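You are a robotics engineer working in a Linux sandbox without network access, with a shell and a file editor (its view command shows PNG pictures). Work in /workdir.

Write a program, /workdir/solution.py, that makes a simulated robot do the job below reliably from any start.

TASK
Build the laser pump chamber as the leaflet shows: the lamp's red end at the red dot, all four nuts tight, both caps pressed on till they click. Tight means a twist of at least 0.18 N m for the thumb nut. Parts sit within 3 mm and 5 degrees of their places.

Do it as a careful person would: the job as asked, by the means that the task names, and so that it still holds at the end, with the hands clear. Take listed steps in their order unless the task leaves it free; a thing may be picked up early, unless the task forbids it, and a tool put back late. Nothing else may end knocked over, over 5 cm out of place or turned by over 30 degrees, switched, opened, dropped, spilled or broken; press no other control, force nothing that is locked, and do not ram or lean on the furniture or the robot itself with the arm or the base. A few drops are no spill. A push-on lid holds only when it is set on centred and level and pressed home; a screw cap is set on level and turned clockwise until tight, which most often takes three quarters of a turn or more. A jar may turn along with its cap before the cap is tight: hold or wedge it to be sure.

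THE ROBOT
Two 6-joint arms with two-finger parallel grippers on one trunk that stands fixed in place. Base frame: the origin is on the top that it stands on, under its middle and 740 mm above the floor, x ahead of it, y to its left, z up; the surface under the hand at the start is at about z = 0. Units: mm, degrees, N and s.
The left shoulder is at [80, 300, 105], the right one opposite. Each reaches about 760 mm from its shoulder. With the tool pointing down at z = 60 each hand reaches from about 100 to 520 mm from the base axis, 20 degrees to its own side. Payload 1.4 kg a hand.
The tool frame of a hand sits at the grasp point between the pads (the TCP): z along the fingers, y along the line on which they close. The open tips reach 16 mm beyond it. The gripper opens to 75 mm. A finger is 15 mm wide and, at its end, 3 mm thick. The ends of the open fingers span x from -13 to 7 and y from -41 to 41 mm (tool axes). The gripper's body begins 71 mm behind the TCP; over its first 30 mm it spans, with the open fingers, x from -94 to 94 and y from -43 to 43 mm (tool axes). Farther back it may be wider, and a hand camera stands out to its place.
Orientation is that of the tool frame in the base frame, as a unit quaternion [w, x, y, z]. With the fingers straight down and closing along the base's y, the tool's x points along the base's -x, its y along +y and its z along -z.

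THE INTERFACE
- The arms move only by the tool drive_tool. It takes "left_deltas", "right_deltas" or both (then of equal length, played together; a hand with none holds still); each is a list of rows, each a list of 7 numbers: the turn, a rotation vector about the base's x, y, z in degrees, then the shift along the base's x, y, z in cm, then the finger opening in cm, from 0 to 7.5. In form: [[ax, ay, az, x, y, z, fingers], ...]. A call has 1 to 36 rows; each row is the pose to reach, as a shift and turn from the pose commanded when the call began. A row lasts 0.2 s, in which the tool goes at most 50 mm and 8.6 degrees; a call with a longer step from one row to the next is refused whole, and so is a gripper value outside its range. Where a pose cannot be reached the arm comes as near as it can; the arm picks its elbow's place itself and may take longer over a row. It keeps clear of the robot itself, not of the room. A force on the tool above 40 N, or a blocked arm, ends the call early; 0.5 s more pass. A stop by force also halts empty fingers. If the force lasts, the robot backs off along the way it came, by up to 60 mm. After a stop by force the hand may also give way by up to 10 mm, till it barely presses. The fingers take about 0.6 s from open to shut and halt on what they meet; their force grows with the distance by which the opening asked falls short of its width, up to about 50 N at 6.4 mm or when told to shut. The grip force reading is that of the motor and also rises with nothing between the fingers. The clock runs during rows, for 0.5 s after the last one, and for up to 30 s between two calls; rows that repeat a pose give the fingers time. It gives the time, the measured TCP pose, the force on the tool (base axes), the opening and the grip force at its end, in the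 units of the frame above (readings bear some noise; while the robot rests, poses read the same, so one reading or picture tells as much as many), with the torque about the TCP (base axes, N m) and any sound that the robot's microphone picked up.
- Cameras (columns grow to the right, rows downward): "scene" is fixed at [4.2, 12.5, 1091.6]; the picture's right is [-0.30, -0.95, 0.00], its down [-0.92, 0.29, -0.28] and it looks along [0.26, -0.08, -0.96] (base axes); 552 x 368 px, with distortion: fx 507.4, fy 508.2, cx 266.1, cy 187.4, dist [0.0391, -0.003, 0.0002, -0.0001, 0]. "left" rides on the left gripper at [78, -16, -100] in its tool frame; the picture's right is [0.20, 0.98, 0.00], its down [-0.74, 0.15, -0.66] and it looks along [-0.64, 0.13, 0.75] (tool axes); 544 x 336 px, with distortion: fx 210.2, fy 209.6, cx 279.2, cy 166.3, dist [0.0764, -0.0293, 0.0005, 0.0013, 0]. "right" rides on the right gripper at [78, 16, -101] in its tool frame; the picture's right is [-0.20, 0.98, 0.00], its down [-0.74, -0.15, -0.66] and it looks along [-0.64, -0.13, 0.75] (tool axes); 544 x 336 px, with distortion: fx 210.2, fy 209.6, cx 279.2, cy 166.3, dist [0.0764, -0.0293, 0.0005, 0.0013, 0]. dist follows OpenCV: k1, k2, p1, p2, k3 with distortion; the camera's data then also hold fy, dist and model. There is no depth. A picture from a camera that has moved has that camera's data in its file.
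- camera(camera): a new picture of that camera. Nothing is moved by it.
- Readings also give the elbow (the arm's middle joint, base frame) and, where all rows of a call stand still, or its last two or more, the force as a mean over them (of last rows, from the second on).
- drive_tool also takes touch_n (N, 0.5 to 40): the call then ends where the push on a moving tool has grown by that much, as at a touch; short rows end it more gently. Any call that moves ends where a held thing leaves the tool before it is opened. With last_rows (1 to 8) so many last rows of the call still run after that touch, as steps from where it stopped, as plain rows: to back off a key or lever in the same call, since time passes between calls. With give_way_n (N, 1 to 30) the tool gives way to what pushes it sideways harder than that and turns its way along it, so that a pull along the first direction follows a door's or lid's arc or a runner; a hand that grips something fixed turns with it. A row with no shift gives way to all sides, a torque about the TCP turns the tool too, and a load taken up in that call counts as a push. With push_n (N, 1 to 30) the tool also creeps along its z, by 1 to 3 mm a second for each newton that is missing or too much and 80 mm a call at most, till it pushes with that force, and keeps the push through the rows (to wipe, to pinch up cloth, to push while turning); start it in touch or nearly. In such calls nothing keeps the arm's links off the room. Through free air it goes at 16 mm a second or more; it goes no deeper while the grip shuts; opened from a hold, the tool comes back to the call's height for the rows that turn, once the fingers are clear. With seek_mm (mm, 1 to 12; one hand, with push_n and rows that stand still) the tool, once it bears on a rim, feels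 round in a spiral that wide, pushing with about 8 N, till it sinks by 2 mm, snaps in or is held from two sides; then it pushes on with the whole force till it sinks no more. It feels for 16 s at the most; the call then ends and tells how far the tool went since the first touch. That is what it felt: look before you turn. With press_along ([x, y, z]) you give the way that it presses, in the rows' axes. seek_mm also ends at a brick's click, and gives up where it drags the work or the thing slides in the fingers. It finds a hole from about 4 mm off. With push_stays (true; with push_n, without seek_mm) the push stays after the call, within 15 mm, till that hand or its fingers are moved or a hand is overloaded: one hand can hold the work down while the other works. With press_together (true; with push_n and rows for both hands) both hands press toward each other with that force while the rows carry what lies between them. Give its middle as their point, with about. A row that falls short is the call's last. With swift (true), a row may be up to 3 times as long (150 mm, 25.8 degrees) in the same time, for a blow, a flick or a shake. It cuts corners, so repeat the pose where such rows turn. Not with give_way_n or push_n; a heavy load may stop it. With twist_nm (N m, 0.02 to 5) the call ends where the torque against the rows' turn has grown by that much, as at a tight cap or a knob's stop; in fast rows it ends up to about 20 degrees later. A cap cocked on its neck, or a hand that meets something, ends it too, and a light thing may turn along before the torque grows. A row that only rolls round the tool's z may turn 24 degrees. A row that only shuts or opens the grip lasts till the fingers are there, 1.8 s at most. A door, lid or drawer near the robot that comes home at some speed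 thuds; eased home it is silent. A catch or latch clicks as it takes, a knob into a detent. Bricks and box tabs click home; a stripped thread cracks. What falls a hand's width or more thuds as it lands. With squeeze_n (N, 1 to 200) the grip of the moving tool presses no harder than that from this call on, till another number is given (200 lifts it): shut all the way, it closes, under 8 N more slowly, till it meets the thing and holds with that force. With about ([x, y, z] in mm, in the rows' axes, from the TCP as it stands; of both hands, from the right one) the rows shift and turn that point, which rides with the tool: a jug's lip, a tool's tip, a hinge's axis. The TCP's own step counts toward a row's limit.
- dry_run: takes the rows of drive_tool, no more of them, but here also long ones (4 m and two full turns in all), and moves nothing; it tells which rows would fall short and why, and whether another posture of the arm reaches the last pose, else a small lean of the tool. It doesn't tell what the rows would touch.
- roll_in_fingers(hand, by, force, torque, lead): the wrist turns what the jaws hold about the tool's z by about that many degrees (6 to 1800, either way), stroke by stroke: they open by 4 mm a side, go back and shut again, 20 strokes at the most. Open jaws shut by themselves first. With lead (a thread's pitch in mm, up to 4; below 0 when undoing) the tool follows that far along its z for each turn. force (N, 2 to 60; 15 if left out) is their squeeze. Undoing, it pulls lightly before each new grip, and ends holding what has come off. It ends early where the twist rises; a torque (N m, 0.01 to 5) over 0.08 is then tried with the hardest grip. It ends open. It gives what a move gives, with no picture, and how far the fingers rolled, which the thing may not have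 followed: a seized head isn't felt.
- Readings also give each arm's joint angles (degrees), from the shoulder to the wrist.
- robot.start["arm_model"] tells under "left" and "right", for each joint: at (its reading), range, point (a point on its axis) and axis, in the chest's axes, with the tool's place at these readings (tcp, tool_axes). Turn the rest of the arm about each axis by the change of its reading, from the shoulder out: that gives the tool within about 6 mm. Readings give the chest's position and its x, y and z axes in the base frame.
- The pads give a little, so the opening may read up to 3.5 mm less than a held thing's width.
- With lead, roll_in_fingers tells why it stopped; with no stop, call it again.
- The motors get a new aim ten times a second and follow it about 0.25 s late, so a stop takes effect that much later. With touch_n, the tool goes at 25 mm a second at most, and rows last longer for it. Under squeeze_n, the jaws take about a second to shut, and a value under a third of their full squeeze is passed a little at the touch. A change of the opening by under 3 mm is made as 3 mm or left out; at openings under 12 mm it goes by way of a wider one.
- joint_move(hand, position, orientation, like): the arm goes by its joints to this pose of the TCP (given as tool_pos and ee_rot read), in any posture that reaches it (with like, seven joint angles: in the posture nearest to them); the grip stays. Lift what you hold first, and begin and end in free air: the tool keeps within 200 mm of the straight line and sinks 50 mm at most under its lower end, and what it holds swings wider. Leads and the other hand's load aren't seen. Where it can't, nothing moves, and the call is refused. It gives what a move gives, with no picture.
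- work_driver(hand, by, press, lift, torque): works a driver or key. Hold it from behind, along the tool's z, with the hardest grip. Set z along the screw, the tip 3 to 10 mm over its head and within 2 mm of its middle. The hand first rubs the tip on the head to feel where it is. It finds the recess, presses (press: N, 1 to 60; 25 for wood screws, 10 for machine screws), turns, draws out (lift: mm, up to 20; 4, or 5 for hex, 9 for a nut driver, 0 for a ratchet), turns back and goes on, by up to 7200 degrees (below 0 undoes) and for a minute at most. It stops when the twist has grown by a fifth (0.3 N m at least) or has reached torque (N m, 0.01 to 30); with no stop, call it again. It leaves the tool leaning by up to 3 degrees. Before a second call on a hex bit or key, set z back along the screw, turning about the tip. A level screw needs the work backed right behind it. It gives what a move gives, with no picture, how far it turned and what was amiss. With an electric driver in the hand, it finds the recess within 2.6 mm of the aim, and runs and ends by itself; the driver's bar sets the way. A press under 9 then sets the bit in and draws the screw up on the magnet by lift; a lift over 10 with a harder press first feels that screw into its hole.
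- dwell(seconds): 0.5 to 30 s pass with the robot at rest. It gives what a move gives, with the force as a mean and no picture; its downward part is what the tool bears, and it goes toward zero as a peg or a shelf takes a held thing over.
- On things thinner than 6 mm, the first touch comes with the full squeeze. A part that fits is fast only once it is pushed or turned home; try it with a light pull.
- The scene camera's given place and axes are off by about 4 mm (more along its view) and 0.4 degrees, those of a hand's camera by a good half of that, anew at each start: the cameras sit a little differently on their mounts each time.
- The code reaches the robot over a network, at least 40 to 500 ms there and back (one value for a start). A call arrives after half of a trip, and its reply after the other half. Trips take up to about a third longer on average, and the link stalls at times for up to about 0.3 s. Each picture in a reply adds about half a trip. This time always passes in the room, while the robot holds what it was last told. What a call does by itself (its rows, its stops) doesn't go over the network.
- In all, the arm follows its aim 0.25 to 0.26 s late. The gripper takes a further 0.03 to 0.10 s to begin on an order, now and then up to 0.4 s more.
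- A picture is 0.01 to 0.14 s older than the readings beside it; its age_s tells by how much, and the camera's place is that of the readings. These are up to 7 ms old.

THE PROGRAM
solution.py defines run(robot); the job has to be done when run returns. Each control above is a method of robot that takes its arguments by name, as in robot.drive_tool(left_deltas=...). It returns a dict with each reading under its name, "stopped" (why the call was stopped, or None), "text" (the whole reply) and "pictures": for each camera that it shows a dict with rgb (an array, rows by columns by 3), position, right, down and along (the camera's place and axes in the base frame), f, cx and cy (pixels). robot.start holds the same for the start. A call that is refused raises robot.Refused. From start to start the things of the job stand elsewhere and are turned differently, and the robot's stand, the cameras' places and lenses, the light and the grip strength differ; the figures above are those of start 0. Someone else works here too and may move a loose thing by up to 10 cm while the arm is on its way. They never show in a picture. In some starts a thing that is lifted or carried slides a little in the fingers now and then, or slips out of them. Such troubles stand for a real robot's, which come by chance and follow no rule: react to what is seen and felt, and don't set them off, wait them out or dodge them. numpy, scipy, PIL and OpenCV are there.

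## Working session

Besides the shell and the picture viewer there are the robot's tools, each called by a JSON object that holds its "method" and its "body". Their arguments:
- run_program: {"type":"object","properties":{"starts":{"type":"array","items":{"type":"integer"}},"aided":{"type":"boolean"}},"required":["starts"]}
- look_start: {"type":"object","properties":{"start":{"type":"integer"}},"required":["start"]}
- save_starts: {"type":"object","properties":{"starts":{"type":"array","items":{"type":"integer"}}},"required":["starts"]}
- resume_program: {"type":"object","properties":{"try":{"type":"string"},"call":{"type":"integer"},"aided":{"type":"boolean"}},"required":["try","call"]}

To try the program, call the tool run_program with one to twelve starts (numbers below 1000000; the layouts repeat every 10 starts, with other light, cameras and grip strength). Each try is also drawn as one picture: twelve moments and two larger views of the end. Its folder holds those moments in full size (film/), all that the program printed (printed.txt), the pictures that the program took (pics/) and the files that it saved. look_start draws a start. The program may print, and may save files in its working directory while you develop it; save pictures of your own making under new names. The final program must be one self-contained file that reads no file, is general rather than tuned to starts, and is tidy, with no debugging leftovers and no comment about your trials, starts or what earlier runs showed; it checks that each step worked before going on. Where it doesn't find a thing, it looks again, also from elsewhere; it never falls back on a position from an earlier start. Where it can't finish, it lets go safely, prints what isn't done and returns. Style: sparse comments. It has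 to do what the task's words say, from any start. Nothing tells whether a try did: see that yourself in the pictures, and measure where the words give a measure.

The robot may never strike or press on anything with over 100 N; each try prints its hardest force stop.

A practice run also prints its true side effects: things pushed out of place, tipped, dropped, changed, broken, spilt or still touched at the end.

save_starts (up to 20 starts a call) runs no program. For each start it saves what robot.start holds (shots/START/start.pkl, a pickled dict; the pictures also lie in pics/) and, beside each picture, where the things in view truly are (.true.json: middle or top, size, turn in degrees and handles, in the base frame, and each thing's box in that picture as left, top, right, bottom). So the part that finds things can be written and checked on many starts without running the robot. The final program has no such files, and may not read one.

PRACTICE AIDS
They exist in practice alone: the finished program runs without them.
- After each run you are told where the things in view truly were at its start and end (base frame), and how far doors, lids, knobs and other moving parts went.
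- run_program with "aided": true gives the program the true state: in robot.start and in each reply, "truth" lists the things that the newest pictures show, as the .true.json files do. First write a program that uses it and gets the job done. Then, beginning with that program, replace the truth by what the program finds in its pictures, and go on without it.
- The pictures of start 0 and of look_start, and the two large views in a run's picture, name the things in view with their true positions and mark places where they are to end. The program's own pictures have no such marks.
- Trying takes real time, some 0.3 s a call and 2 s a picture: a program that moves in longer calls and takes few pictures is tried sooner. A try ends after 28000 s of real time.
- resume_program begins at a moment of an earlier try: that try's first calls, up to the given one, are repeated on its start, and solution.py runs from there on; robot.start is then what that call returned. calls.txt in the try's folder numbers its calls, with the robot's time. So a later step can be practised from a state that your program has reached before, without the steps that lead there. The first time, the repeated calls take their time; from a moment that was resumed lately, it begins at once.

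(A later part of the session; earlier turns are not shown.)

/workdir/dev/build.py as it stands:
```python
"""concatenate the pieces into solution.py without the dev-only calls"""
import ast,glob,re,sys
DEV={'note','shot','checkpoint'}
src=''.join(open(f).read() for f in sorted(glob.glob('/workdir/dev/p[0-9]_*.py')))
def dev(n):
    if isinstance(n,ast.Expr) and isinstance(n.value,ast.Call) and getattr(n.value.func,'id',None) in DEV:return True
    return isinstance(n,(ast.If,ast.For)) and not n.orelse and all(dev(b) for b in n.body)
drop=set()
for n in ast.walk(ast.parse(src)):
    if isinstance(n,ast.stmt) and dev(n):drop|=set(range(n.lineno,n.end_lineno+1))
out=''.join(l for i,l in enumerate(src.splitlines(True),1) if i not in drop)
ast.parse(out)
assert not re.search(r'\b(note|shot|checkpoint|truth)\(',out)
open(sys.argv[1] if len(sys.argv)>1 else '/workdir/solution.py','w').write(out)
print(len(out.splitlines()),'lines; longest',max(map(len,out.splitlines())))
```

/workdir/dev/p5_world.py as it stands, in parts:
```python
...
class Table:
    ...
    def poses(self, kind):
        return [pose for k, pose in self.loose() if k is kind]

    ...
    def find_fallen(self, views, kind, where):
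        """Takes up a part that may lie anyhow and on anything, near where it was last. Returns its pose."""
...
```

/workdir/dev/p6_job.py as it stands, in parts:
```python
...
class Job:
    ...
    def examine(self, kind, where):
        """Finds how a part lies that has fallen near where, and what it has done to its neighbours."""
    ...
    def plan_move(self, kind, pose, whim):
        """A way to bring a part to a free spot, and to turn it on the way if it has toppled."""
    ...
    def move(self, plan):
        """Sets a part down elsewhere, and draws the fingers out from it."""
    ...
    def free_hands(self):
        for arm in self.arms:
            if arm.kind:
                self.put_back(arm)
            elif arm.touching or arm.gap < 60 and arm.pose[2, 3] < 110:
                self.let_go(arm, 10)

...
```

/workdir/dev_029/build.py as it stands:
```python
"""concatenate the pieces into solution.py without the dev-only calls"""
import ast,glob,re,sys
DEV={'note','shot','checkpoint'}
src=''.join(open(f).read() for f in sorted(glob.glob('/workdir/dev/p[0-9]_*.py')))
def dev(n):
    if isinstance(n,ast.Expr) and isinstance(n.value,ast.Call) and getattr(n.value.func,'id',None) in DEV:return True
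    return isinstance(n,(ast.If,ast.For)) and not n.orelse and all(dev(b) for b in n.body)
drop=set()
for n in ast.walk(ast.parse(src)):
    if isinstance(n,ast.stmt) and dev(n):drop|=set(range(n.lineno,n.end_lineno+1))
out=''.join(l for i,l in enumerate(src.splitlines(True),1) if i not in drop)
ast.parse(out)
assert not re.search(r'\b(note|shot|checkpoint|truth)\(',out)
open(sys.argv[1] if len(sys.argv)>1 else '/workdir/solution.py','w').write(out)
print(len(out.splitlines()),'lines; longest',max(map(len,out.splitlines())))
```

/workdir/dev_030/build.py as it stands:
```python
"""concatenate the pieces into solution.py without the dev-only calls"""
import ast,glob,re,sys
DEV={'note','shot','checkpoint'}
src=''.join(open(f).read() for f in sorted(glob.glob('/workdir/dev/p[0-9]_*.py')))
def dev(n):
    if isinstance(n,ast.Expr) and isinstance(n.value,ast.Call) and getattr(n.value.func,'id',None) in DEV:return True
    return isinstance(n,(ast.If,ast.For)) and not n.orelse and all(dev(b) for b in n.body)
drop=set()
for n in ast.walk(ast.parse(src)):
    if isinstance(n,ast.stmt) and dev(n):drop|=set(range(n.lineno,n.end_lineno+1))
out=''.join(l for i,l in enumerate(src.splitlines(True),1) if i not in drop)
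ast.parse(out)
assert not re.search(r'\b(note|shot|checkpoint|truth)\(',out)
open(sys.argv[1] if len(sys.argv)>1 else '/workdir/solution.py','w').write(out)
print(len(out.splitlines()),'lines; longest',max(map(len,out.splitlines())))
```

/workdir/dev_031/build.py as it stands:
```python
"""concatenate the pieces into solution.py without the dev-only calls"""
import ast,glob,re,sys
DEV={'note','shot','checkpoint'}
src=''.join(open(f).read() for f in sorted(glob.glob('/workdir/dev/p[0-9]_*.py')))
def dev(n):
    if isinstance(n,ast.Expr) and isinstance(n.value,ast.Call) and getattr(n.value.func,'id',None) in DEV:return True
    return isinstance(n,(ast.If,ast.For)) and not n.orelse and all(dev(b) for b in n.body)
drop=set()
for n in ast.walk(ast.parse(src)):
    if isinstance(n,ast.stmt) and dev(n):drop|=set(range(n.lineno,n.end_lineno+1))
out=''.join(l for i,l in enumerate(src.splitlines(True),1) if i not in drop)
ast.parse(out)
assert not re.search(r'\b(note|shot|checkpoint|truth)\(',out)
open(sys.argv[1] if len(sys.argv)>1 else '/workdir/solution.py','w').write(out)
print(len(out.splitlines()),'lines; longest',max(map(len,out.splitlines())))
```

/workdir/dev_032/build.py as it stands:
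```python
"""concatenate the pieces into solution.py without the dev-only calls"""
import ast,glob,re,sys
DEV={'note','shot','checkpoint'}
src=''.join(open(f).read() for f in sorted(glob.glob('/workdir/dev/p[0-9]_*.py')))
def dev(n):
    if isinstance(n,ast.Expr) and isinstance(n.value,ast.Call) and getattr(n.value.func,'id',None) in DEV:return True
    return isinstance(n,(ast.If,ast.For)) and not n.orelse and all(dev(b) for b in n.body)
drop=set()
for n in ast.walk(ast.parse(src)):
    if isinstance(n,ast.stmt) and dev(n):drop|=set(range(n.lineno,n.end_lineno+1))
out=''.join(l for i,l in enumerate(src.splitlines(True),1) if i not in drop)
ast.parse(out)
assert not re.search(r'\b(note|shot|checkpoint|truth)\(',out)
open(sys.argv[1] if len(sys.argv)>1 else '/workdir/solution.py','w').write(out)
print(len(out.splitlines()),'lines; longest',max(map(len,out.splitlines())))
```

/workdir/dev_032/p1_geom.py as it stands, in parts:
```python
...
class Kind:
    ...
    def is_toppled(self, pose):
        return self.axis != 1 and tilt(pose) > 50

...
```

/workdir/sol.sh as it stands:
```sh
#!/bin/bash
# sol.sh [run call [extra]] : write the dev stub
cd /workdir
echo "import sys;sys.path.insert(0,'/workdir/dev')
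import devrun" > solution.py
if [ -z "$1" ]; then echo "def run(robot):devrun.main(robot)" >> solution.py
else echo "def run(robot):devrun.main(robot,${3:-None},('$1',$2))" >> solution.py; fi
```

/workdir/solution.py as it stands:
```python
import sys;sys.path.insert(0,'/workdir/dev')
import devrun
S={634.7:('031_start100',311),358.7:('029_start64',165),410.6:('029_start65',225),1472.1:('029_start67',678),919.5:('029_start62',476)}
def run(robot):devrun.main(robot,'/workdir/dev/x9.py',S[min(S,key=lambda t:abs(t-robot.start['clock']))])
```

```bash
cd /workdir && grep -hE "plan|lies|set down|PRINT|PLACED" runs/035_start64/notes.txt runs/036_start65/notes.txt | cut -c1-170; cat > dev/x10.py <<'EOF'
# resume after a drop: right the toppled part, stop
def patch(job):
    def build(self):
        seat=next(s for s in self.table.seats if not s.fast);kind=seat.kind
        self.examine(kind,self.where)
        for i in range(5):
            bad=[p for p in self.table.poses(kind) if kind.is_toppled(p)]
            if not bad:break
            try:self.move(self.plan_move(kind,bad[0],2*i))
            except Retry as e:
                print(e);self.free_hands();self.examine(*e.lost)
    Job.build=build
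EOF
sed -i 's/x9/x10/' solution.py
```

```text
#171   lies [432.9 55.6 22.4] 157.22 Terr[-0.2 -0.8 -0.6]y-49t157
#173 plan flat reflector 6.54 left 16 40.66 [0.0 -38.9 -6.5] -47.40 120.00 [470.0 360.0 76.5] 77.00
#187   set down [-0.4 -1.4 -3.5 1.5 0.9 -0.2] [-2.9 -4.2 3.8]
#198   lies [480.1 362.1 -0.4] 0.12 Terr[2.1 2.1 -0.9]y-65t0
#199 plan flat reflector 5.03 left 16 9.95 [0.0 2.8 20.2] -65.09 -90.12 [333.3 -47.3 40.4] 10.00
#222 PLACED flat reflector 0.58 [0.1 -0.4 0.2 1.3 -0.3 -0.1] T[333.0 -49.0 27.0]y-90t0
#224 PRINT Not done: laser rod, lamp, arched reflector, right clamp, left clamp, cover, far right thumb nut, blue cap, orange cap.
#231   lies [399.8 102.0 29.6] 179.87 Terr[0.7 -0.0 -0.6]y-6t180
#233 plan arched reflector 2.75 left 16 0.13 [-0.0 29.0 2.2] -6.54 -30.00 [410.0 300.0 28.2] 0.00
#244   set down [0.6 -0.3 4.4 -0.1 0.3 0.0] [1.8 0.1 5.5]
#253   lies [382.1 315.9 28.8] 179.32 Terr[0.1 2.8 -1.4]y-30t180
#255 plan arched reflector 3.42 left 16 38.12 [0.0 -38.9 2.2] -30.27 120.00 [440.0 300.0 76.5] 77.00
#269   set down [-0.6 -2.1 -1.0 1.9 0.8 -0.0] [-1.7 -1.6 3.7]
#279   lies [435.2 306.9 -0.9] 0.69 Terr[1.3 1.8 -0.7]y-61t0
#280 plan arched reflector 4.59 left 16 9.44 [0.0 2.8 30.7] -61.38 -90.07 [333.2 -47.1 60.9] 10.00
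#303 PLACED arched reflector 0.76 [-1.1 0.9 1.0 -0.3 0.3 -0.1] T[332.0 -49.0 46.0]y-90t0
#305 PRINT Not done: right clamp, left clamp, cover, far right thumb nut, blue cap, orange cap.
```

{"method": "resume_program", "body": {"try": "031_start100", "call": 311, "aided": true}}

```text
start 100: the program ran to its end; ended at 789 s after 62 calls; force stops 0; side effects: none; picture: runs/038_start100/film.png
truly, at the start (base frame, mm): tube saddle middle [202.0, -166.0, 12.0], turned -84.0 degrees; tube clamp middle [298.0, -282.0, 9.0], turned -78.0 degrees; tube saddle middle [279.0, -215.0, 12.0], turned -84.0 degrees; tube clamp middle [265.0, -351.0, 9.0], turned -87.0 degrees; flat reflector middle [442.0, 209.0, 7.0], turned -14.0 degrees; arched reflector middle [441.0, 345.0, 15.0], turned -6.0 degrees; laser rod middle [331.0, 272.0, 20.0], turned -111.0 degrees; arc lamp middle [286.0, 289.0, 20.0], turned -111.0 degrees; chamber cover middle [449.0, -284.0, 13.0], turned -91.0 degrees; thumb nut middle [451.0, 44.0, 8.0], turned -65.0 degrees; thumb nut middle [485.0, -23.0, 8.0], turned -90.0 degrees; thumb nut middle [365.0, -160.0, 8.0], turned -78.0 degrees; thumb nut middle [422.0, -155.0, 8.0], turned -119.0 degrees; blue port cap middle [448.0, 90.0, 11.0], turned -98.0 degrees; orange port cap middle [443.0, 134.0, 11.0], turned -112.0 degrees; tube rest middle [309.0, 281.0, 10.0], turned -111.0 degrees
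truly, at the end (base frame, mm): tube saddle middle [332.0, 55.0, 32.0], turned -90.0 degrees; laser rod middle [346.0, 0.0, 44.0], turned 90.0 degrees; arc lamp middle [320.0, 1.0, 44.0], turned -90.0 degrees; chamber cover middle [333.0, -1.0, 75.0], turned -90.0 degrees; thumb nut middle [451.0, 48.0, 8.0], turned -76.0 degrees; thumb nut middle [485.0, -23.0, 8.0], turned -90.0 degrees; thumb nut middle [365.0, -160.0, 8.0], turned -78.0 degrees; thumb nut middle [462.0, 249.0, 8.0], turned -115.0 degrees; blue port cap middle [448.0, 90.0, 11.0], turned -98.0 degrees; orange port cap middle [443.0, 134.0, 11.0], turned -112.0 degrees; tube rest middle [308.0, 281.0, 10.0], turned -111.0 degrees; push knob middle [333.0, 550.0, 9.0], turned -90.0 degrees; push knob middle [283.0, 550.0, 9.0], turned -90.0 degrees; push knob middle [383.0, 550.0, 9.0], turned -90.0 degrees; push knob middle [433.0, 550.0, 9.0], turned -90.0 degrees; relay middle [493.0, 550.0, 16.0], turned -90.0 degrees
the fingers did not close on the thumb nut
Not done: far right thumb nut, near left thumb nut, far left thumb nut, near right thumb nut, blue cap, orange cap.
```

```bash
cd /workdir && grep -hE "plan|lies|set down|PRINT|PLACED|gripped|hold|Error" runs/038_start100/notes.txt | cut -c1-170
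```

```text
#320   lies [434.6 27.9 14.3] 179.90 Terr[3.6 -0.1 -1.2]y44t180
#320   lies [367.5 -160.1 0.9] 0.06 Terr[2.5 -0.1 0.4]y-78t0
#320   lies [454.9 44.1 0.6] 0.04 Terr[2.9 -0.9 0.1]y-68t0
#320   lies [487.9 -24.6 -0.0] 0.02 Terr[2.9 -1.6 -0.5]y-90t0
#322 plan thumb nut 5.14 left 16 37.90 [4.9 -8.5 -8.5] -120.00 90.00 [470.0 240.0 24.8] 47.00
#331 gripped [-0.5 0.3 1.2 -0.1 -0.3 0.0] [-1.2 1.8 0.4 0.5 -0.3 0.0] 0.00
#333 PRINT the fingers did not close on the thumb nut
#345   lies [433.2 17.4 14.4] 179.62 Terr[4.2 -0.6 -1.1]y24t180
#345   lies [367.5 -160.1 0.9] 0.06 Terr[2.5 -0.1 0.4]y-78t0
#345   lies [454.9 44.1 0.6] 0.04 Terr[3.9 -3.9 0.1]y-76t0
#345   lies [487.9 -24.6 -0.0] 0.02 Terr[2.9 -1.6 -0.5]y-90t0
#347 plan thumb nut 5.24 left 16 38.31 [4.9 -8.5 -5.5] -120.00 90.00 [470.0 240.0 24.6] 47.00
#354 gripped [0.6 0.7 -1.4 -0.0 -0.2 0.2] [1.1 -0.3 0.9 -0.2 -0.5 0.3] 24.00
#356 hold thumb nut 0.79 [-0.5 -0.6 -0.0 -0.1 0.0 0.1] 24.00 Terr[5.0 3.1 2.6]y16t179
#361   set down [0.2 0.5 -10.9 1.2 -0.2 -0.5] [-0.5 0.0 0.5]
#371   lies [468.3 249.6 0.2] 0.07 Terr[6.3 0.6 -0.3]y-115t0
#371   lies [367.5 -160.1 0.9] 0.06 Terr[2.5 -0.1 0.4]y-78t0
#371   lies [454.9 44.1 0.6] 0.04 Terr[-30.1 67.1 0.1]y-90t0
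#371   lies [487.9 -24.6 -0.0] 0.02 Terr[2.9 -1.6 -0.5]y-90t0
#373 PRINT Not done: far right thumb nut, near left thumb nut, far left thumb nut, near right thumb nut, blue cap, orange cap.
```

```bash
cd /workdir && ./sol.sh && cat solution.py && rm -rf dev_039 && cp -r dev dev_039 && python3 dev/build.py /tmp/cand.py && wc -l /tmp/cand.py && awk 'length>125' /tmp/cand.py | wc -l
```

```text
import sys;sys.path.insert(0,'/workdir/dev')
import devrun
def run(robot):devrun.main(robot)
1815 lines; longest 125
1815 /tmp/cand.py
0
```

{"method": "run_program", "body": {"starts": [113,114,115,116,117,118,119,120,121,122,123,124], "aided": true}}

```text
start 113: the program ran to its end; ended at 1684 s after 712 calls; force stops 0; side effects: none; picture: runs/039_start113/film.png
truly, at the start (base frame, mm): tube saddle middle [203.0, -182.0, 12.0], turned -92.0 degrees; tube clamp middle [254.0, -247.0, 9.0], turned -91.0 degrees; tube saddle middle [335.0, -167.0, 12.0], turned -99.0 degrees; tube clamp middle [260.0, -315.0, 9.0], turned -84.0 degrees; flat reflector middle [440.0, 180.0, 7.0], turned 0.0 degrees; arched reflector middle [467.0, 283.0, 15.0], turned 29.0 degrees; laser rod middle [329.0, 296.0, 20.0], turned -74.0 degrees; arc lamp middle [283.0, 283.0, 20.0], turned -74.0 degrees; chamber cover middle [444.0, -307.0, 13.0], turned -104.0 degrees; thumb nut middle [452.0, 48.0, 8.0], turned -88.0 degrees; thumb nut middle [492.0, 3.0, 8.0], turned -103.0 degrees; thumb nut middle [428.0, -85.0, 8.0], turned -79.0 degrees; thumb nut middle [441.0, -150.0, 8.0], turned -81.0 degrees; blue port cap middle [421.0, 112.0, 11.0], turned -103.0 degrees; orange port cap middle [484.0, 122.0, 11.0], turned -94.0 degrees; tube rest middle [307.0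, 290.0, 10.0], turned -74.0 degrees
truly, at the end (base frame, mm): tube saddle middle [333.0, -54.0, 32.0], turned -90.0 degrees; tube saddle middle [333.0, 55.0, 32.0], turned -90.0 degrees; tube clamp middle [333.0, -54.0, 53.0], turned -90.0 degrees; flat reflector middle [333.0, 0.0, 27.0], turned -90.0 degrees; laser rod middle [346.0, 0.0, 44.0], turned -90.0 degrees; arc lamp middle [320.0, 0.0, 44.0], turned -90.0 degrees; chamber cover middle [332.0, -1.0, 75.0], turned -90.0 degrees; thumb nut middle [297.0, 54.0, 77.0], turned -78.0 degrees; thumb nut middle [369.0, 54.0, 77.0], turned -44.0 degrees; thumb nut middle [297.0, -54.0, 77.0], turned -43.0 degrees; thumb nut middle [369.0, -54.0, 77.0], turned -25.0 degrees; blue port cap middle [363.0, 107.0, 32.0], turned -28.0 degrees; orange port cap middle [363.0, -107.0, 32.0], turned -63.0 degrees; tube rest middle [304.0, 289.0, 10.0], turned -74.0 degrees; push knob middle [333.0, 550.0, 9.0], turned -90.0 degrees; push knob middle [383.0, 550.0, 9.0], turned -90.0 degrees
Trouble with the arched reflector: the arched reflector is not where it was.
The pump chamber is built.

start 114: the program ran to its end; ended at 1851 s after 760 calls; force stops 0; side effects: none; picture: runs/039_start114/film.png
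truly, at the start (base frame, mm): tube saddle middle [351.0, -218.0, 12.0], turned -78.0 degrees; tube clamp middle [353.0, -285.0, 9.0], turned -119.0 degrees; tube saddle middle [221.0, -204.0, 12.0], turned -102.0 degrees; tube clamp middle [339.0, -387.0, 9.0], turned -125.0 degrees; flat reflector middle [450.0, 139.0, 7.0], turned 15.0 degrees; arched reflector middle [450.0, 241.0, 15.0], turned 1.0 degrees; laser rod middle [315.0, 233.0, 20.0], turned -115.0 degrees; arc lamp middle [272.0, 253.0, 20.0], turned -115.0 degrees; chamber cover middle [463.0, -335.0, 13.0], turned -90.0 degrees; thumb nut middle [447.0, 7.0, 8.0], turned -75.0 degrees; thumb nut middle [490.0, -48.0, 8.0], turned -117.0 degrees; thumb nut middle [493.0, -95.0, 8.0], turned -80.0 degrees; thumb nut middle [465.0, -206.0, 8.0], turned -115.0 degrees; blue port cap middle [490.0, 15.0, 11.0], turned -76.0 degrees; orange port cap middle [436.0, 65.0, 11.0], turned -104.0 degrees; tube rest middle [294.0, 242.0, 10.0], turned -115.0 degrees
truly, at the end (base frame, mm): tube saddle middle [332.0, -104.0, 32.0], turned -90.0 degrees; tube clamp middle [333.0, -105.0, 53.0], turned -90.0 degrees; tube saddle middle [333.0, 4.0, 32.0], turned -90.0 degrees; tube clamp middle [333.0, 4.0, 53.0], turned -90.0 degrees; laser rod middle [346.0, -50.0, 44.0], turned 90.0 degrees; arc lamp middle [320.0, -51.0, 44.0], turned -90.0 degrees; chamber cover middle [333.0, -51.0, 75.0], turned -90.0 degrees; thumb nut middle [369.0, 4.0, 77.0], turned -9.0 degrees; thumb nut middle [297.0, -104.0, 77.0], turned -98.0 degrees; thumb nut middle [297.0, 4.0, 77.0], turned -41.0 degrees; thumb nut middle [369.0, -104.0, 77.0], turned -56.0 degrees; blue port cap middle [363.0, 57.0, 32.0], turned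 -135.0 degrees; orange port cap middle [363.0, -157.0, 32.0], turned -59.0 degrees; tube rest middle [292.0, 243.0, 10.0], turned -115.0 degrees; push knob middle [333.0, 500.0, 9.0], turned -90.0 degrees; push knob middle [383.0, 500.0, 9.0], turned -90.0 degrees
The pump chamber is built.

start 115: the program ran to its end; ended at 1742 s after 706 calls; force stops 0; side effects: none; picture: runs/039_start115/film.png
truly, at the start (base frame, mm): tube saddle middle [187.0, -206.0, 12.0], turned -98.0 degrees; tube clamp middle [242.0, -333.0, 9.0], turned -83.0 degrees; tube saddle middle [314.0, -238.0, 12.0], turned -65.0 degrees; tube clamp middle [318.0, -404.0, 9.0], turned -88.0 degrees; flat reflector middle [436.0, 147.0, 7.0], turned 0.0 degrees; arched reflector middle [517.0, 225.0, 15.0], turned -10.0 degrees; laser rod middle [313.0, 214.0, 20.0], turned -117.0 degrees; arc lamp middle [270.0, 235.0, 20.0], turned -117.0 degrees; chamber cover middle [451.0, -302.0, 13.0], turned -93.0 degrees; thumb nut middle [491.0, -91.0, 8.0], turned -106.0 degrees; thumb nut middle [462.0, -17.0, 8.0], turned -118.0 degrees; thumb nut middle [432.0, -95.0, 8.0], turned -75.0 degrees; thumb nut middle [440.0, -201.0, 8.0], turned -117.0 degrees; blue port cap middle [454.0, 69.0, 11.0], turned -120.0 degrees; orange port cap middle [503.0, 57.0, 11.0], turned -94.0 degrees; tube rest middle [292.0, 224.0, 10.0], turned -117.0 degrees
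truly, at the end (base frame, mm): tube saddle middle [333.0, 4.0, 32.0], turned -90.0 degrees; tube clamp middle [332.0, -105.0, 53.0], turned -90.0 degrees; tube saddle middle [333.0, -104.0, 32.0], turned -90.0 degrees; tube clamp middle [333.0, 4.0, 53.0], turned -90.0 degrees; laser rod middle [346.0, -51.0, 44.0], turned 90.0 degrees; arc lamp middle [320.0, -50.0, 44.0], turned -90.0 degrees; chamber cover middle [333.0, -50.0, 75.0], turned -90.0 degrees; thumb nut middle [369.0, 4.0, 77.0], turned -68.0 degrees; thumb nut middle [297.0, -104.0, 77.0], turned 20.0 degrees; thumb nut middle [297.0, 4.0, 77.0], turned 40.0 degrees; thumb nut middle [369.0, -104.0, 77.0], turned -78.0 degrees; blue port cap middle [363.0, 57.0, 32.0], turned -165.0 degrees; orange port cap middle [363.0, -157.0, 32.0], turned -124.0 degrees; tube rest middle [290.0, 225.0, 10.0], turned -117.0 degrees; push knob middle [333.0, 500.0, 9.0], turned -90.0 degrees; push knob middle [283.0, 500.0, 9.0], turned -90.0 degrees
The pump chamber is built.

start 116: the program ran to its end; ended at 1609 s after 689 calls; force stops 0; side effects: none; picture: runs/039_start116/film.png
truly, at the start (base frame, mm): tube saddle middle [320.0, -170.0, 12.0], turned -93.0 degrees; tube clamp middle [295.0, -278.0, 9.0], turned -85.0 degrees; tube saddle middle [210.0, -212.0, 12.0], turned -124.0 degrees; tube clamp middle [367.0, -342.0, 9.0], turned -71.0 degrees; flat reflector middle [446.0, 197.0, 7.0], turned -6.0 degrees; arched reflector middle [473.0, 306.0, 15.0], turned 25.0 degrees; laser rod middle [349.0, 215.0, 20.0], turned -93.0 degrees; arc lamp middle [301.0, 217.0, 20.0], turned -93.0 degrees; chamber cover middle [437.0, -233.0, 13.0], turned -89.0 degrees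; thumb nut middle [450.0, 51.0, 8.0], turned -85.0 degrees; thumb nut middle [467.0, -2.0, 8.0], turned -56.0 degrees; thumb nut middle [477.0, -83.0, 8.0], turned -68.0 degrees; thumb nut middle [434.0, -134.0, 8.0], turned -99.0 degrees; blue port cap middle [449.0, 110.0, 11.0], turned -83.0 degrees; orange port cap middle [491.0, 75.0, 11.0], turned -79.0 degrees; tube rest middle [325.0, 216.0, 10.0], turned -93.0 degrees
truly, at the end (base frame, mm): tube saddle middle [332.0, -54.0, 32.0], turned -90.0 degrees; tube clamp middle [333.0, -55.0, 53.0], turned -90.0 degrees; tube saddle middle [332.0, 54.0, 32.0], turned -90.0 degrees; laser rod middle [346.0, 1.0, 44.0], turned -90.0 degrees; arc lamp middle [320.0, -1.0, 44.0], turned -90.0 degrees; chamber cover middle [332.0, 1.0, 75.0], turned -90.0 degrees; thumb nut middle [297.0, 54.0, 77.0], turned -68.0 degrees; thumb nut middle [369.0, 54.0, 77.0], turned 27.0 degrees; thumb nut middle [297.0, -54.0, 77.0], turned 58.0 degrees; thumb nut middle [369.0, -54.0, 77.0], turned -43.0 degrees; blue port cap middle [363.0, 107.0, 32.0], turned -53.0 degrees; orange port cap middle [363.0, -107.0, 32.0], turned -48.0 degrees; tube rest middle [324.0, 217.0, 10.0], turned -90.0 degrees; pump chamber leaflet middle [623.0, -23.0, 133.0], turned -89.0 degrees
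The pump chamber is built.

start 117: the program ran to its end; ended at 1920 s after 740 calls; force stops 0; side effects: none; picture: runs/039_start117/film.png
truly, at the start (base frame, mm): tube saddle middle [312.0, -180.0, 12.0], turned -81.0 degrees; tube clamp middle [291.0, -273.0, 9.0], turned -88.0 degrees; tube saddle middle [268.0, -238.0, 12.0], turned -90.0 degrees; tube clamp middle [385.0, -353.0, 9.0], turned -110.0 degrees; flat reflector middle [420.0, 181.0, 7.0], turned -24.0 degrees; arched reflector middle [447.0, 324.0, 15.0], turned 13.0 degrees; laser rod middle [326.0, 286.0, 20.0], turned -90.0 degrees; arc lamp middle [278.0, 286.0, 20.0], turned -90.0 degrees; chamber cover middle [449.0, -236.0, 13.0], turned -88.0 degrees; thumb nut middle [484.0, 56.0, 8.0], turned -69.0 degrees; thumb nut middle [423.0, 6.0, 8.0], turned -92.0 degrees; thumb nut middle [471.0, -9.0, 8.0], turned -124.0 degrees; thumb nut middle [469.0, -77.0, 8.0], turned -97.0 degrees; blue port cap middle [421.0, 71.0, 11.0], turned -97.0 degrees; orange port cap middle [486.0, 103.0, 11.0], turned -81.0 degrees; tube rest middle [303.0, 286.0, 10.0], turned -90.0 degrees
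truly, at the end (base frame, mm): tube saddle middle [333.0, -54.0, 32.0], turned -90.0 degrees; tube clamp middle [333.0, -55.0, 53.0], turned -90.0 degrees; tube saddle middle [334.0, 55.0, 32.0], turned -90.0 degrees; laser rod middle [346.0, -1.0, 44.0], turned -90.0 degrees; arc lamp middle [320.0, -1.0, 44.0], turned -90.0 degrees; chamber cover middle [332.0, -1.0, 75.0], turned -90.0 degrees; thumb nut middle [297.0, 54.0, 77.0], turned -27.0 degrees; thumb nut middle [297.0, -54.0, 77.0], turned 22.0 degrees; thumb nut middle [369.0, 54.0, 77.0], turned -31.0 degrees; thumb nut middle [369.0, -54.0, 77.0], turned -55.0 degrees; blue port cap middle [363.0, 107.0, 32.0], turned -115.0 degrees; orange port cap middle [363.0, -107.0, 32.0], turned -52.0 degrees; tube rest middle [302.0, 286.0, 10.0], turned -90.0 degrees; heat sink middle [378.0, 615.0, 11.0], turned 0.0 degrees; pump chamber leaflet middle [616.0, -16.0, 133.0], turned -90.0 degrees
The pump chamber is built.

start 118: the program ran to its end; ended at 2367 s after 833 calls; force stops 0; side effects: none; picture: runs/039_start118/film.png
truly, at the start (base frame, mm): tube saddle middle [206.0, -105.0, 12.0], turned -109.0 degrees; tube clamp middle [349.0, -267.0, 9.0], turned -113.0 degrees; tube saddle middle [235.0, -182.0, 12.0], turned -101.0 degrees; tube clamp middle [335.0, -345.0, 9.0], turned -122.0 degrees; flat reflector middle [449.0, 198.0, 7.0], turned 28.0 degrees; arched reflector middle [461.0, 327.0, 15.0], turned 5.0 degrees; laser rod middle [339.0, 270.0, 20.0], turned -104.0 degrees; arc lamp middle [292.0, 281.0, 20.0], turned -104.0 degrees; chamber cover middle [471.0, -267.0, 13.0], turned -90.0 degrees; thumb nut middle [496.0, 6.0, 8.0], turned -105.0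 degrees; thumb nut middle [437.0, -11.0, 8.0], turned -92.0 degrees; thumb nut middle [468.0, -58.0, 8.0], turned -82.0 degrees; thumb nut middle [353.0, -170.0, 8.0], turned -58.0 degrees; blue port cap middle [434.0, 41.0, 11.0], turned -105.0 degrees; orange port cap middle [442.0, 112.0, 11.0], turned -99.0 degrees; tube rest middle [316.0, 275.0, 10.0], turned -104.0 degrees
truly, at the end (base frame, mm): tube saddle middle [333.0, 55.0, 32.0], turned -90.0 degrees; tube clamp middle [333.0, -54.0, 53.0], turned -90.0 degrees; tube saddle middle [333.0, -54.0, 32.0], turned -90.0 degrees; tube clamp middle [333.0, 54.0, 53.0], turned -91.0 degrees; laser rod middle [346.0, -1.0, 44.0], turned 90.0 degrees; arc lamp middle [320.0, 0.0, 44.0], turned -90.0 degrees; chamber cover middle [332.0, -1.0, 75.0], turned -90.0 degrees; thumb nut middle [369.0, 54.0, 77.0], turned -42.0 degrees; thumb nut middle [297.0, -54.0, 77.0], turned 46.0 degrees; thumb nut middle [369.0, -54.0, 77.0], turned -17.0 degrees; orange port cap middle [363.0, -107.0, 32.0], turned -71.0 degrees; tube rest middle [312.0, 276.0, 10.0], turned -105.0 degrees; push knob middle [333.0, 550.0, 9.0], turned -90.0 degrees; push knob middle [283.0, 550.0, 9.0], turned -90.0 degrees; push knob middle [383.0, 550.0, 9.0], turned -90.0 degrees; push knob middle [433.0, 550.0, 9.0], turned -90.0 degrees
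Trouble with the lamp: the lamp slipped out of the fingers.
The pump chamber is built.

start 119: the program ran to its end; ended at 1734 s after 736 calls; force stops 0; side effects: none; picture: runs/039_start119/film.png
truly, at the start (base frame, mm): tube saddle middle [357.0, -171.0, 12.0], turned -89.0 degrees; tube clamp middle [229.0, -139.0, 9.0], turned -101.0 degrees; tube saddle middle [215.0, -216.0, 12.0], turned -102.0 degrees; tube clamp middle [281.0, -339.0, 9.0], turned -97.0 degrees; flat reflector middle [459.0, 193.0, 7.0], turned -31.0 degrees; arched reflector middle [468.0, 321.0, 15.0], turned -38.0 degrees; laser rod middle [347.0, 280.0, 20.0], turned -86.0 degrees; arc lamp middle [299.0, 277.0, 20.0], turned -86.0 degrees; chamber cover middle [455.0, -291.0, 13.0], turned -85.0 degrees; thumb nut middle [493.0, -30.0, 8.0], turned -87.0 degrees; thumb nut middle [449.0, 48.0, 8.0], turned -121.0 degrees; thumb nut middle [486.0, -76.0, 8.0], turned -105.0 degrees; thumb nut middle [434.0, -87.0, 8.0], turned -70.0 degrees; blue port cap middle [353.0, 164.0, 11.0], turned -92.0 degrees; orange port cap middle [496.0, 120.0, 11.0], turned -96.0 degrees; tube rest middle [324.0, 279.0, 10.0], turned -86.0 degrees
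truly, at the end (base frame, mm): tube saddle middle [333.0, 55.0, 32.0], turned -90.0 degrees; tube saddle middle [333.0, -55.0, 32.0], turned -90.0 degrees; tube clamp middle [332.0, -55.0, 53.0], turned -90.0 degrees; laser rod middle [346.0, -1.0, 44.0], turned -90.0 degrees; arc lamp middle [320.0, 0.0, 44.0], turned -90.0 degrees; chamber cover middle [332.0, -1.0, 75.0], turned -90.0 degrees; thumb nut middle [297.0, -54.0, 77.0], turned -51.0 degrees; thumb nut middle [369.0, 54.0, 77.0], turned -68.0 degrees; thumb nut middle [369.0, -54.0, 77.0], turned -30.0 degrees; orange port cap middle [363.0, -107.0, 32.0], turned -66.0 degrees; tube rest middle [321.0, 278.0, 10.0], turned -86.0 degrees; push knob middle [333.0, 550.0, 9.0], turned -90.0 degrees; push knob middle [283.0, 550.0, 9.0], turned -90.0 degrees; push knob middle [383.0, 550.0, 9.0], turned -90.0 degrees; push knob middle [433.0, 550.0, 9.0], turned -90.0 degrees; relay middle [493.0, 550.0, 16.0], turned -90.0 degrees
The pump chamber is built.

start 120: the program ran to its end; ended at 1814 s after 801 calls; force stops 0; side effects: none; picture: runs/039_start120/film.png
truly, at the start (base frame, mm): tube saddle middle [202.0, -166.0, 12.0], turned -84.0 degrees; tube clamp middle [298.0, -282.0, 9.0], turned -78.0 degrees; tube saddle middle [279.0, -215.0, 12.0], turned -84.0 degrees; tube clamp middle [265.0, -351.0, 9.0], turned -87.0 degrees; flat reflector middle [442.0, 209.0, 7.0], turned -14.0 degrees; arched reflector middle [441.0, 345.0, 15.0], turned -6.0 degrees; laser rod middle [331.0, 272.0, 20.0], turned -111.0 degrees; arc lamp middle [286.0, 289.0, 20.0], turned -111.0 degrees; chamber cover middle [449.0, -284.0, 13.0], turned -91.0 degrees; thumb nut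 middle [451.0, 44.0, 8.0], turned -65.0 degrees; thumb nut middle [485.0, -23.0, 8.0], turned -90.0 degrees; thumb nut middle [365.0, -160.0, 8.0], turned -78.0 degrees; thumb nut middle [422.0, -155.0, 8.0], turned -119.0 degrees; blue port cap middle [448.0, 90.0, 11.0], turned -98.0 degrees; orange port cap middle [443.0, 134.0, 11.0], turned -112.0 degrees; tube rest middle [309.0, 281.0, 10.0], turned -111.0 degrees
truly, at the end (base frame, mm): tube saddle middle [333.0, 55.0, 32.0], turned -90.0 degrees; tube clamp middle [333.0, -55.0, 53.0], turned -90.0 degrees; tube saddle middle [333.0, -54.0, 32.0], turned -90.0 degrees; laser rod middle [346.0, -1.0, 44.0], turned 90.0 degrees; arc lamp middle [320.0, 0.0, 44.0], turned -90.0 degrees; chamber cover middle [333.0, -1.0, 75.0], turned -90.0 degrees; thumb nut middle [297.0, 54.0, 77.0], turned -57.0 degrees; thumb nut middle [297.0, -54.0, 77.0], turned -73.0 degrees; thumb nut middle [369.0, -54.0, 77.0], turned -25.0 degrees; thumb nut middle [369.0, 54.0, 77.0], turned -70.0 degrees; blue port cap middle [363.0, 107.0, 32.0], turned -24.0 degrees; orange port cap middle [363.0, -107.0, 32.0], turned -98.0 degrees; tube rest middle [307.0, 281.0, 10.0], turned -112.0 degrees; push knob middle [333.0, 550.0, 9.0], turned -90.0 degrees; push knob middle [283.0, 550.0, 9.0], turned -90.0 degrees; push knob middle [383.0, 550.0, 9.0], turned -90.0 degrees
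The pump chamber is built.

start 121: the program ran to its end; ended at 1617 s after 694 calls; force stops 0; side effects: none; picture: runs/039_start121/film.png
truly, at the start (base frame, mm): tube saddle middle [288.0, -216.0, 12.0], turned -84.0 degrees; tube clamp middle [289.0, -325.0, 9.0], turned -94.0 degrees; tube saddle middle [254.0, -273.0, 12.0], turned -111.0 degrees; tube clamp middle [258.0, -400.0, 9.0], turned -68.0 degrees; flat reflector middle [437.0, 137.0, 7.0], turned 3.0 degrees; arched reflector middle [530.0, 231.0, 15.0], turned -9.0 degrees; laser rod middle [304.0, 209.0, 20.0], turned -108.0 degrees; arc lamp middle [259.0, 224.0, 20.0], turned -108.0 degrees; chamber cover middle [449.0, -347.0, 13.0], turned -106.0 degrees; thumb nut middle [460.0, -18.0, 8.0], turned -95.0 degrees; thumb nut middle [440.0, -71.0, 8.0], turned -102.0 degrees; thumb nut middle [478.0, -129.0, 8.0], turned -79.0 degrees; thumb nut middle [437.0, -205.0, 8.0], turned -104.0 degrees; blue port cap middle [456.0, 51.0, 11.0], turned -84.0 degrees; orange port cap middle [492.0, 27.0, 11.0], turned -101.0 degrees; tube rest middle [282.0, 216.0, 10.0], turned -108.0 degrees
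truly, at the end (base frame, mm): tube saddle middle [333.0, 5.0, 32.0], turned -90.0 degrees; tube clamp middle [333.0, -105.0, 53.0], turned -90.0 degrees; tube saddle middle [334.0, -104.0, 32.0], turned -90.0 degrees; tube clamp middle [333.0, 4.0, 53.0], turned -90.0 degrees; laser rod middle [346.0, -51.0, 44.0], turned -90.0 degrees; arc lamp middle [320.0, -50.0, 44.0], turned -90.0 degrees; chamber cover middle [333.0, -51.0, 75.0], turned -90.0 degrees; thumb nut middle [369.0, 4.0, 77.0], turned -88.0 degrees; thumb nut middle [297.0, -104.0, 77.0], turned 10.0 degrees; thumb nut middle [297.0, 4.0, 77.0], turned -24.0 degrees; thumb nut middle [369.0, -104.0, 77.0], turned -5.0 degrees; blue port cap middle [363.0, 57.0, 32.0], turned -146.0 degrees; orange port cap middle [363.0, -157.0, 32.0], turned -145.0 degrees; tube rest middle [282.0, 216.0, 10.0], turned -108.0 degrees; pump chamber leaflet middle [633.0, -43.0, 133.0], turned -93.0 degrees
The pump chamber is built.

start 122: the program ran to its end; ended at 2025 s after 793 calls; force stops 0; side effects: none; picture: runs/039_start122/film.png
truly, at the start (base frame, mm): tube saddle middle [297.0, -221.0, 12.0], turned -92.0 degrees; tube clamp middle [425.0, -228.0, 9.0], turned -107.0 degrees; tube saddle middle [264.0, -285.0, 12.0], turned -90.0 degrees; tube clamp middle [344.0, -345.0, 9.0], turned -82.0 degrees; flat reflector middle [454.0, 124.0, 7.0], turned -1.0 degrees; arched reflector middle [348.0, 282.0, 15.0], turned 7.0 degrees; laser rod middle [227.0, 99.0, 20.0], turned -97.0 degrees; arc lamp middle [179.0, 105.0, 20.0], turned -97.0 degrees; chamber cover middle [464.0, -337.0, 13.0], turned -87.0 degrees; thumb nut middle [452.0, 15.0, 8.0], turned -70.0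 degrees; thumb nut middle [462.0, -47.0, 8.0], turned -96.0 degrees; thumb nut middle [452.0, -108.0, 8.0], turned -124.0 degrees; thumb nut middle [495.0, -159.0, 8.0], turned -70.0 degrees; blue port cap middle [351.0, 141.0, 11.0], turned -69.0 degrees; orange port cap middle [499.0, 59.0, 11.0], turned -110.0 degrees; push knob middle [383.0, 500.0, 9.0], turned -90.0 degrees
truly, at the end (base frame, mm): tube saddle middle [334.0, 5.0, 32.0], turned -90.0 degrees; tube clamp middle [333.0, 4.0, 53.0], turned -90.0 degrees; tube saddle middle [333.0, -104.0, 32.0], turned -90.0 degrees; tube clamp middle [333.0, -105.0, 53.0], turned -90.0 degrees; laser rod middle [346.0, -49.0, 44.0], turned -90.0 degrees; arc lamp middle [320.0, -51.0, 44.0], turned -90.0 degrees; chamber cover middle [333.0, -50.0, 75.0], turned -90.0 degrees; thumb nut middle [297.0, -104.0, 77.0], turned 114.0 degrees; thumb nut middle [369.0, 4.0, 77.0], turned -88.0 degrees; thumb nut middle [369.0, -104.0, 77.0], turned -83.0 degrees; thumb nut middle [297.0, 4.0, 77.0], turned 0.0 degrees; blue port cap middle [363.0, 57.0, 32.0], turned -40.0 degrees; orange port cap middle [363.0, -157.0, 32.0], turned -154.0 degrees; push knob middle [333.0, 500.0, 9.0], turned -90.0 degrees; push knob middle [383.0, 500.0, 9.0], turned -90.0 degrees; push knob middle [433.0, 500.0, 9.0], turned -90.0 degrees
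Trouble with the orange cap: the orange cap is not home yet.
The pump chamber is built.

start 123: the program ran to its end; ended at 1702 s after 698 calls; force stops 0; side effects: none; picture: runs/039_start123/film.png
truly, at the start (base frame, mm): tube saddle middle [203.0, -182.0, 12.0], turned -92.0 degrees; tube clamp middle [254.0, -247.0, 9.0], turned -91.0 degrees; tube saddle middle [335.0, -167.0, 12.0], turned -99.0 degrees; tube clamp middle [260.0, -315.0, 9.0], turned -84.0 degrees; flat reflector middle [440.0, 180.0, 7.0], turned 0.0 degrees; arched reflector middle [467.0, 283.0, 15.0], turned 29.0 degrees; laser rod middle [329.0, 296.0, 20.0], turned -74.0 degrees; arc lamp middle [283.0, 283.0, 20.0], turned -74.0 degrees; chamber cover middle [444.0, -307.0, 13.0], turned -104.0 degrees; thumb nut middle [452.0, 48.0, 8.0], turned -88.0 degrees; thumb nut middle [492.0, 3.0, 8.0], turned -103.0 degrees; thumb nut middle [428.0, -85.0, 8.0], turned -79.0 degrees; thumb nut middle [441.0, -150.0, 8.0], turned -81.0 degrees; blue port cap middle [421.0, 112.0, 11.0], turned -103.0 degrees; orange port cap middle [484.0, 122.0, 11.0], turned -94.0 degrees; tube rest middle [307.0, 290.0, 10.0], turned -74.0 degrees
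truly, at the end (base frame, mm): tube saddle middle [333.0, -54.0, 32.0], turned -90.0 degrees; tube saddle middle [333.0, 55.0, 32.0], turned -90.0 degrees; tube clamp middle [333.0, -54.0, 53.0], turned -90.0 degrees; laser rod middle [346.0, 0.0, 44.0], turned -90.0 degrees; arc lamp middle [320.0, 0.0, 44.0], turned -90.0 degrees; chamber cover middle [332.0, -1.0, 75.0], turned -90.0 degrees; thumb nut middle [297.0, 54.0, 77.0], turned -92.0 degrees; thumb nut middle [369.0, 54.0, 77.0], turned -43.0 degrees; thumb nut middle [297.0, -54.0, 77.0], turned -41.0 degrees; thumb nut middle [369.0, -54.0, 77.0], turned -28.0 degrees; blue port cap middle [363.0, 107.0, 32.0], turned -73.0 degrees; orange port cap middle [363.0, -107.0, 32.0], turned -65.0 degrees; tube rest middle [306.0, 289.0, 10.0], turned -74.0 degrees; relay middle [493.0, 550.0, 16.0], turned -90.0 degrees; heat sink middle [378.0, 615.0, 11.0], turned 0.0 degrees; heat sink middle [378.0, 680.0, 11.0], turned 0.0 degrees
The pump chamber is built.

start 124: the program ran to its end; ended at 1816 s after 732 calls; force stops 0; side effects: none; picture: runs/039_start124/film.png
truly, at the start (base frame, mm): tube saddle middle [351.0, -218.0, 12.0], turned -78.0 degrees; tube clamp middle [353.0, -285.0, 9.0], turned -119.0 degrees; tube saddle middle [221.0, -204.0, 12.0], turned -102.0 degrees; tube clamp middle [339.0, -387.0, 9.0], turned -125.0 degrees; flat reflector middle [450.0, 139.0, 7.0], turned 15.0 degrees; arched reflector middle [450.0, 241.0, 15.0], turned 1.0 degrees; laser rod middle [315.0, 233.0, 20.0], turned -115.0 degrees; arc lamp middle [272.0, 253.0, 20.0], turned -115.0 degrees; chamber cover middle [463.0, -335.0, 13.0], turned -90.0 degrees; thumb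 nut middle [447.0, 7.0, 8.0], turned -75.0 degrees; thumb nut middle [490.0, -48.0, 8.0], turned -117.0 degrees; thumb nut middle [493.0, -95.0, 8.0], turned -80.0 degrees; thumb nut middle [465.0, -206.0, 8.0], turned -115.0 degrees; blue port cap middle [490.0, 15.0, 11.0], turned -76.0 degrees; orange port cap middle [436.0, 65.0, 11.0], turned -104.0 degrees; tube rest middle [294.0, 242.0, 10.0], turned -115.0 degrees
truly, at the end (base frame, mm): tube saddle middle [333.0, -104.0, 32.0], turned -90.0 degrees; tube clamp middle [333.0, -105.0, 53.0], turned -90.0 degrees; tube saddle middle [333.0, 4.0, 32.0], turned -90.0 degrees; tube clamp middle [333.0, 4.0, 53.0], turned -90.0 degrees; laser rod middle [346.0, -51.0, 44.0], turned 90.0 degrees; arc lamp middle [320.0, -49.0, 44.0], turned -90.0 degrees; chamber cover middle [332.0, -51.0, 75.0], turned -90.0 degrees; thumb nut middle [297.0, 4.0, 77.0], turned -61.0 degrees; thumb nut middle [297.0, -104.0, 77.0], turned -96.0 degrees; thumb nut middle [369.0, 4.0, 77.0], turned -45.0 degrees; thumb nut middle [369.0, -104.0, 77.0], turned -64.0 degrees; blue port cap middle [363.0, 57.0, 32.0], turned -120.0 degrees; orange port cap middle [363.0, -157.0, 32.0], turned -60.0 degrees; tube rest middle [292.0, 243.0, 10.0], turned -115.0 degrees; heat sink middle [378.0, 565.0, 11.0], turned 0.0 degrees; heat sink middle [378.0, 630.0, 11.0], turned 0.0 degrees
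Trouble with the left saddle: the saddle is not where it was.
Trouble with the left saddle: the saddle cannot be gripped where it seems to lie.
Trouble with the left saddle: the saddle cannot be gripped where it seems to lie.
The pump chamber is built.
```

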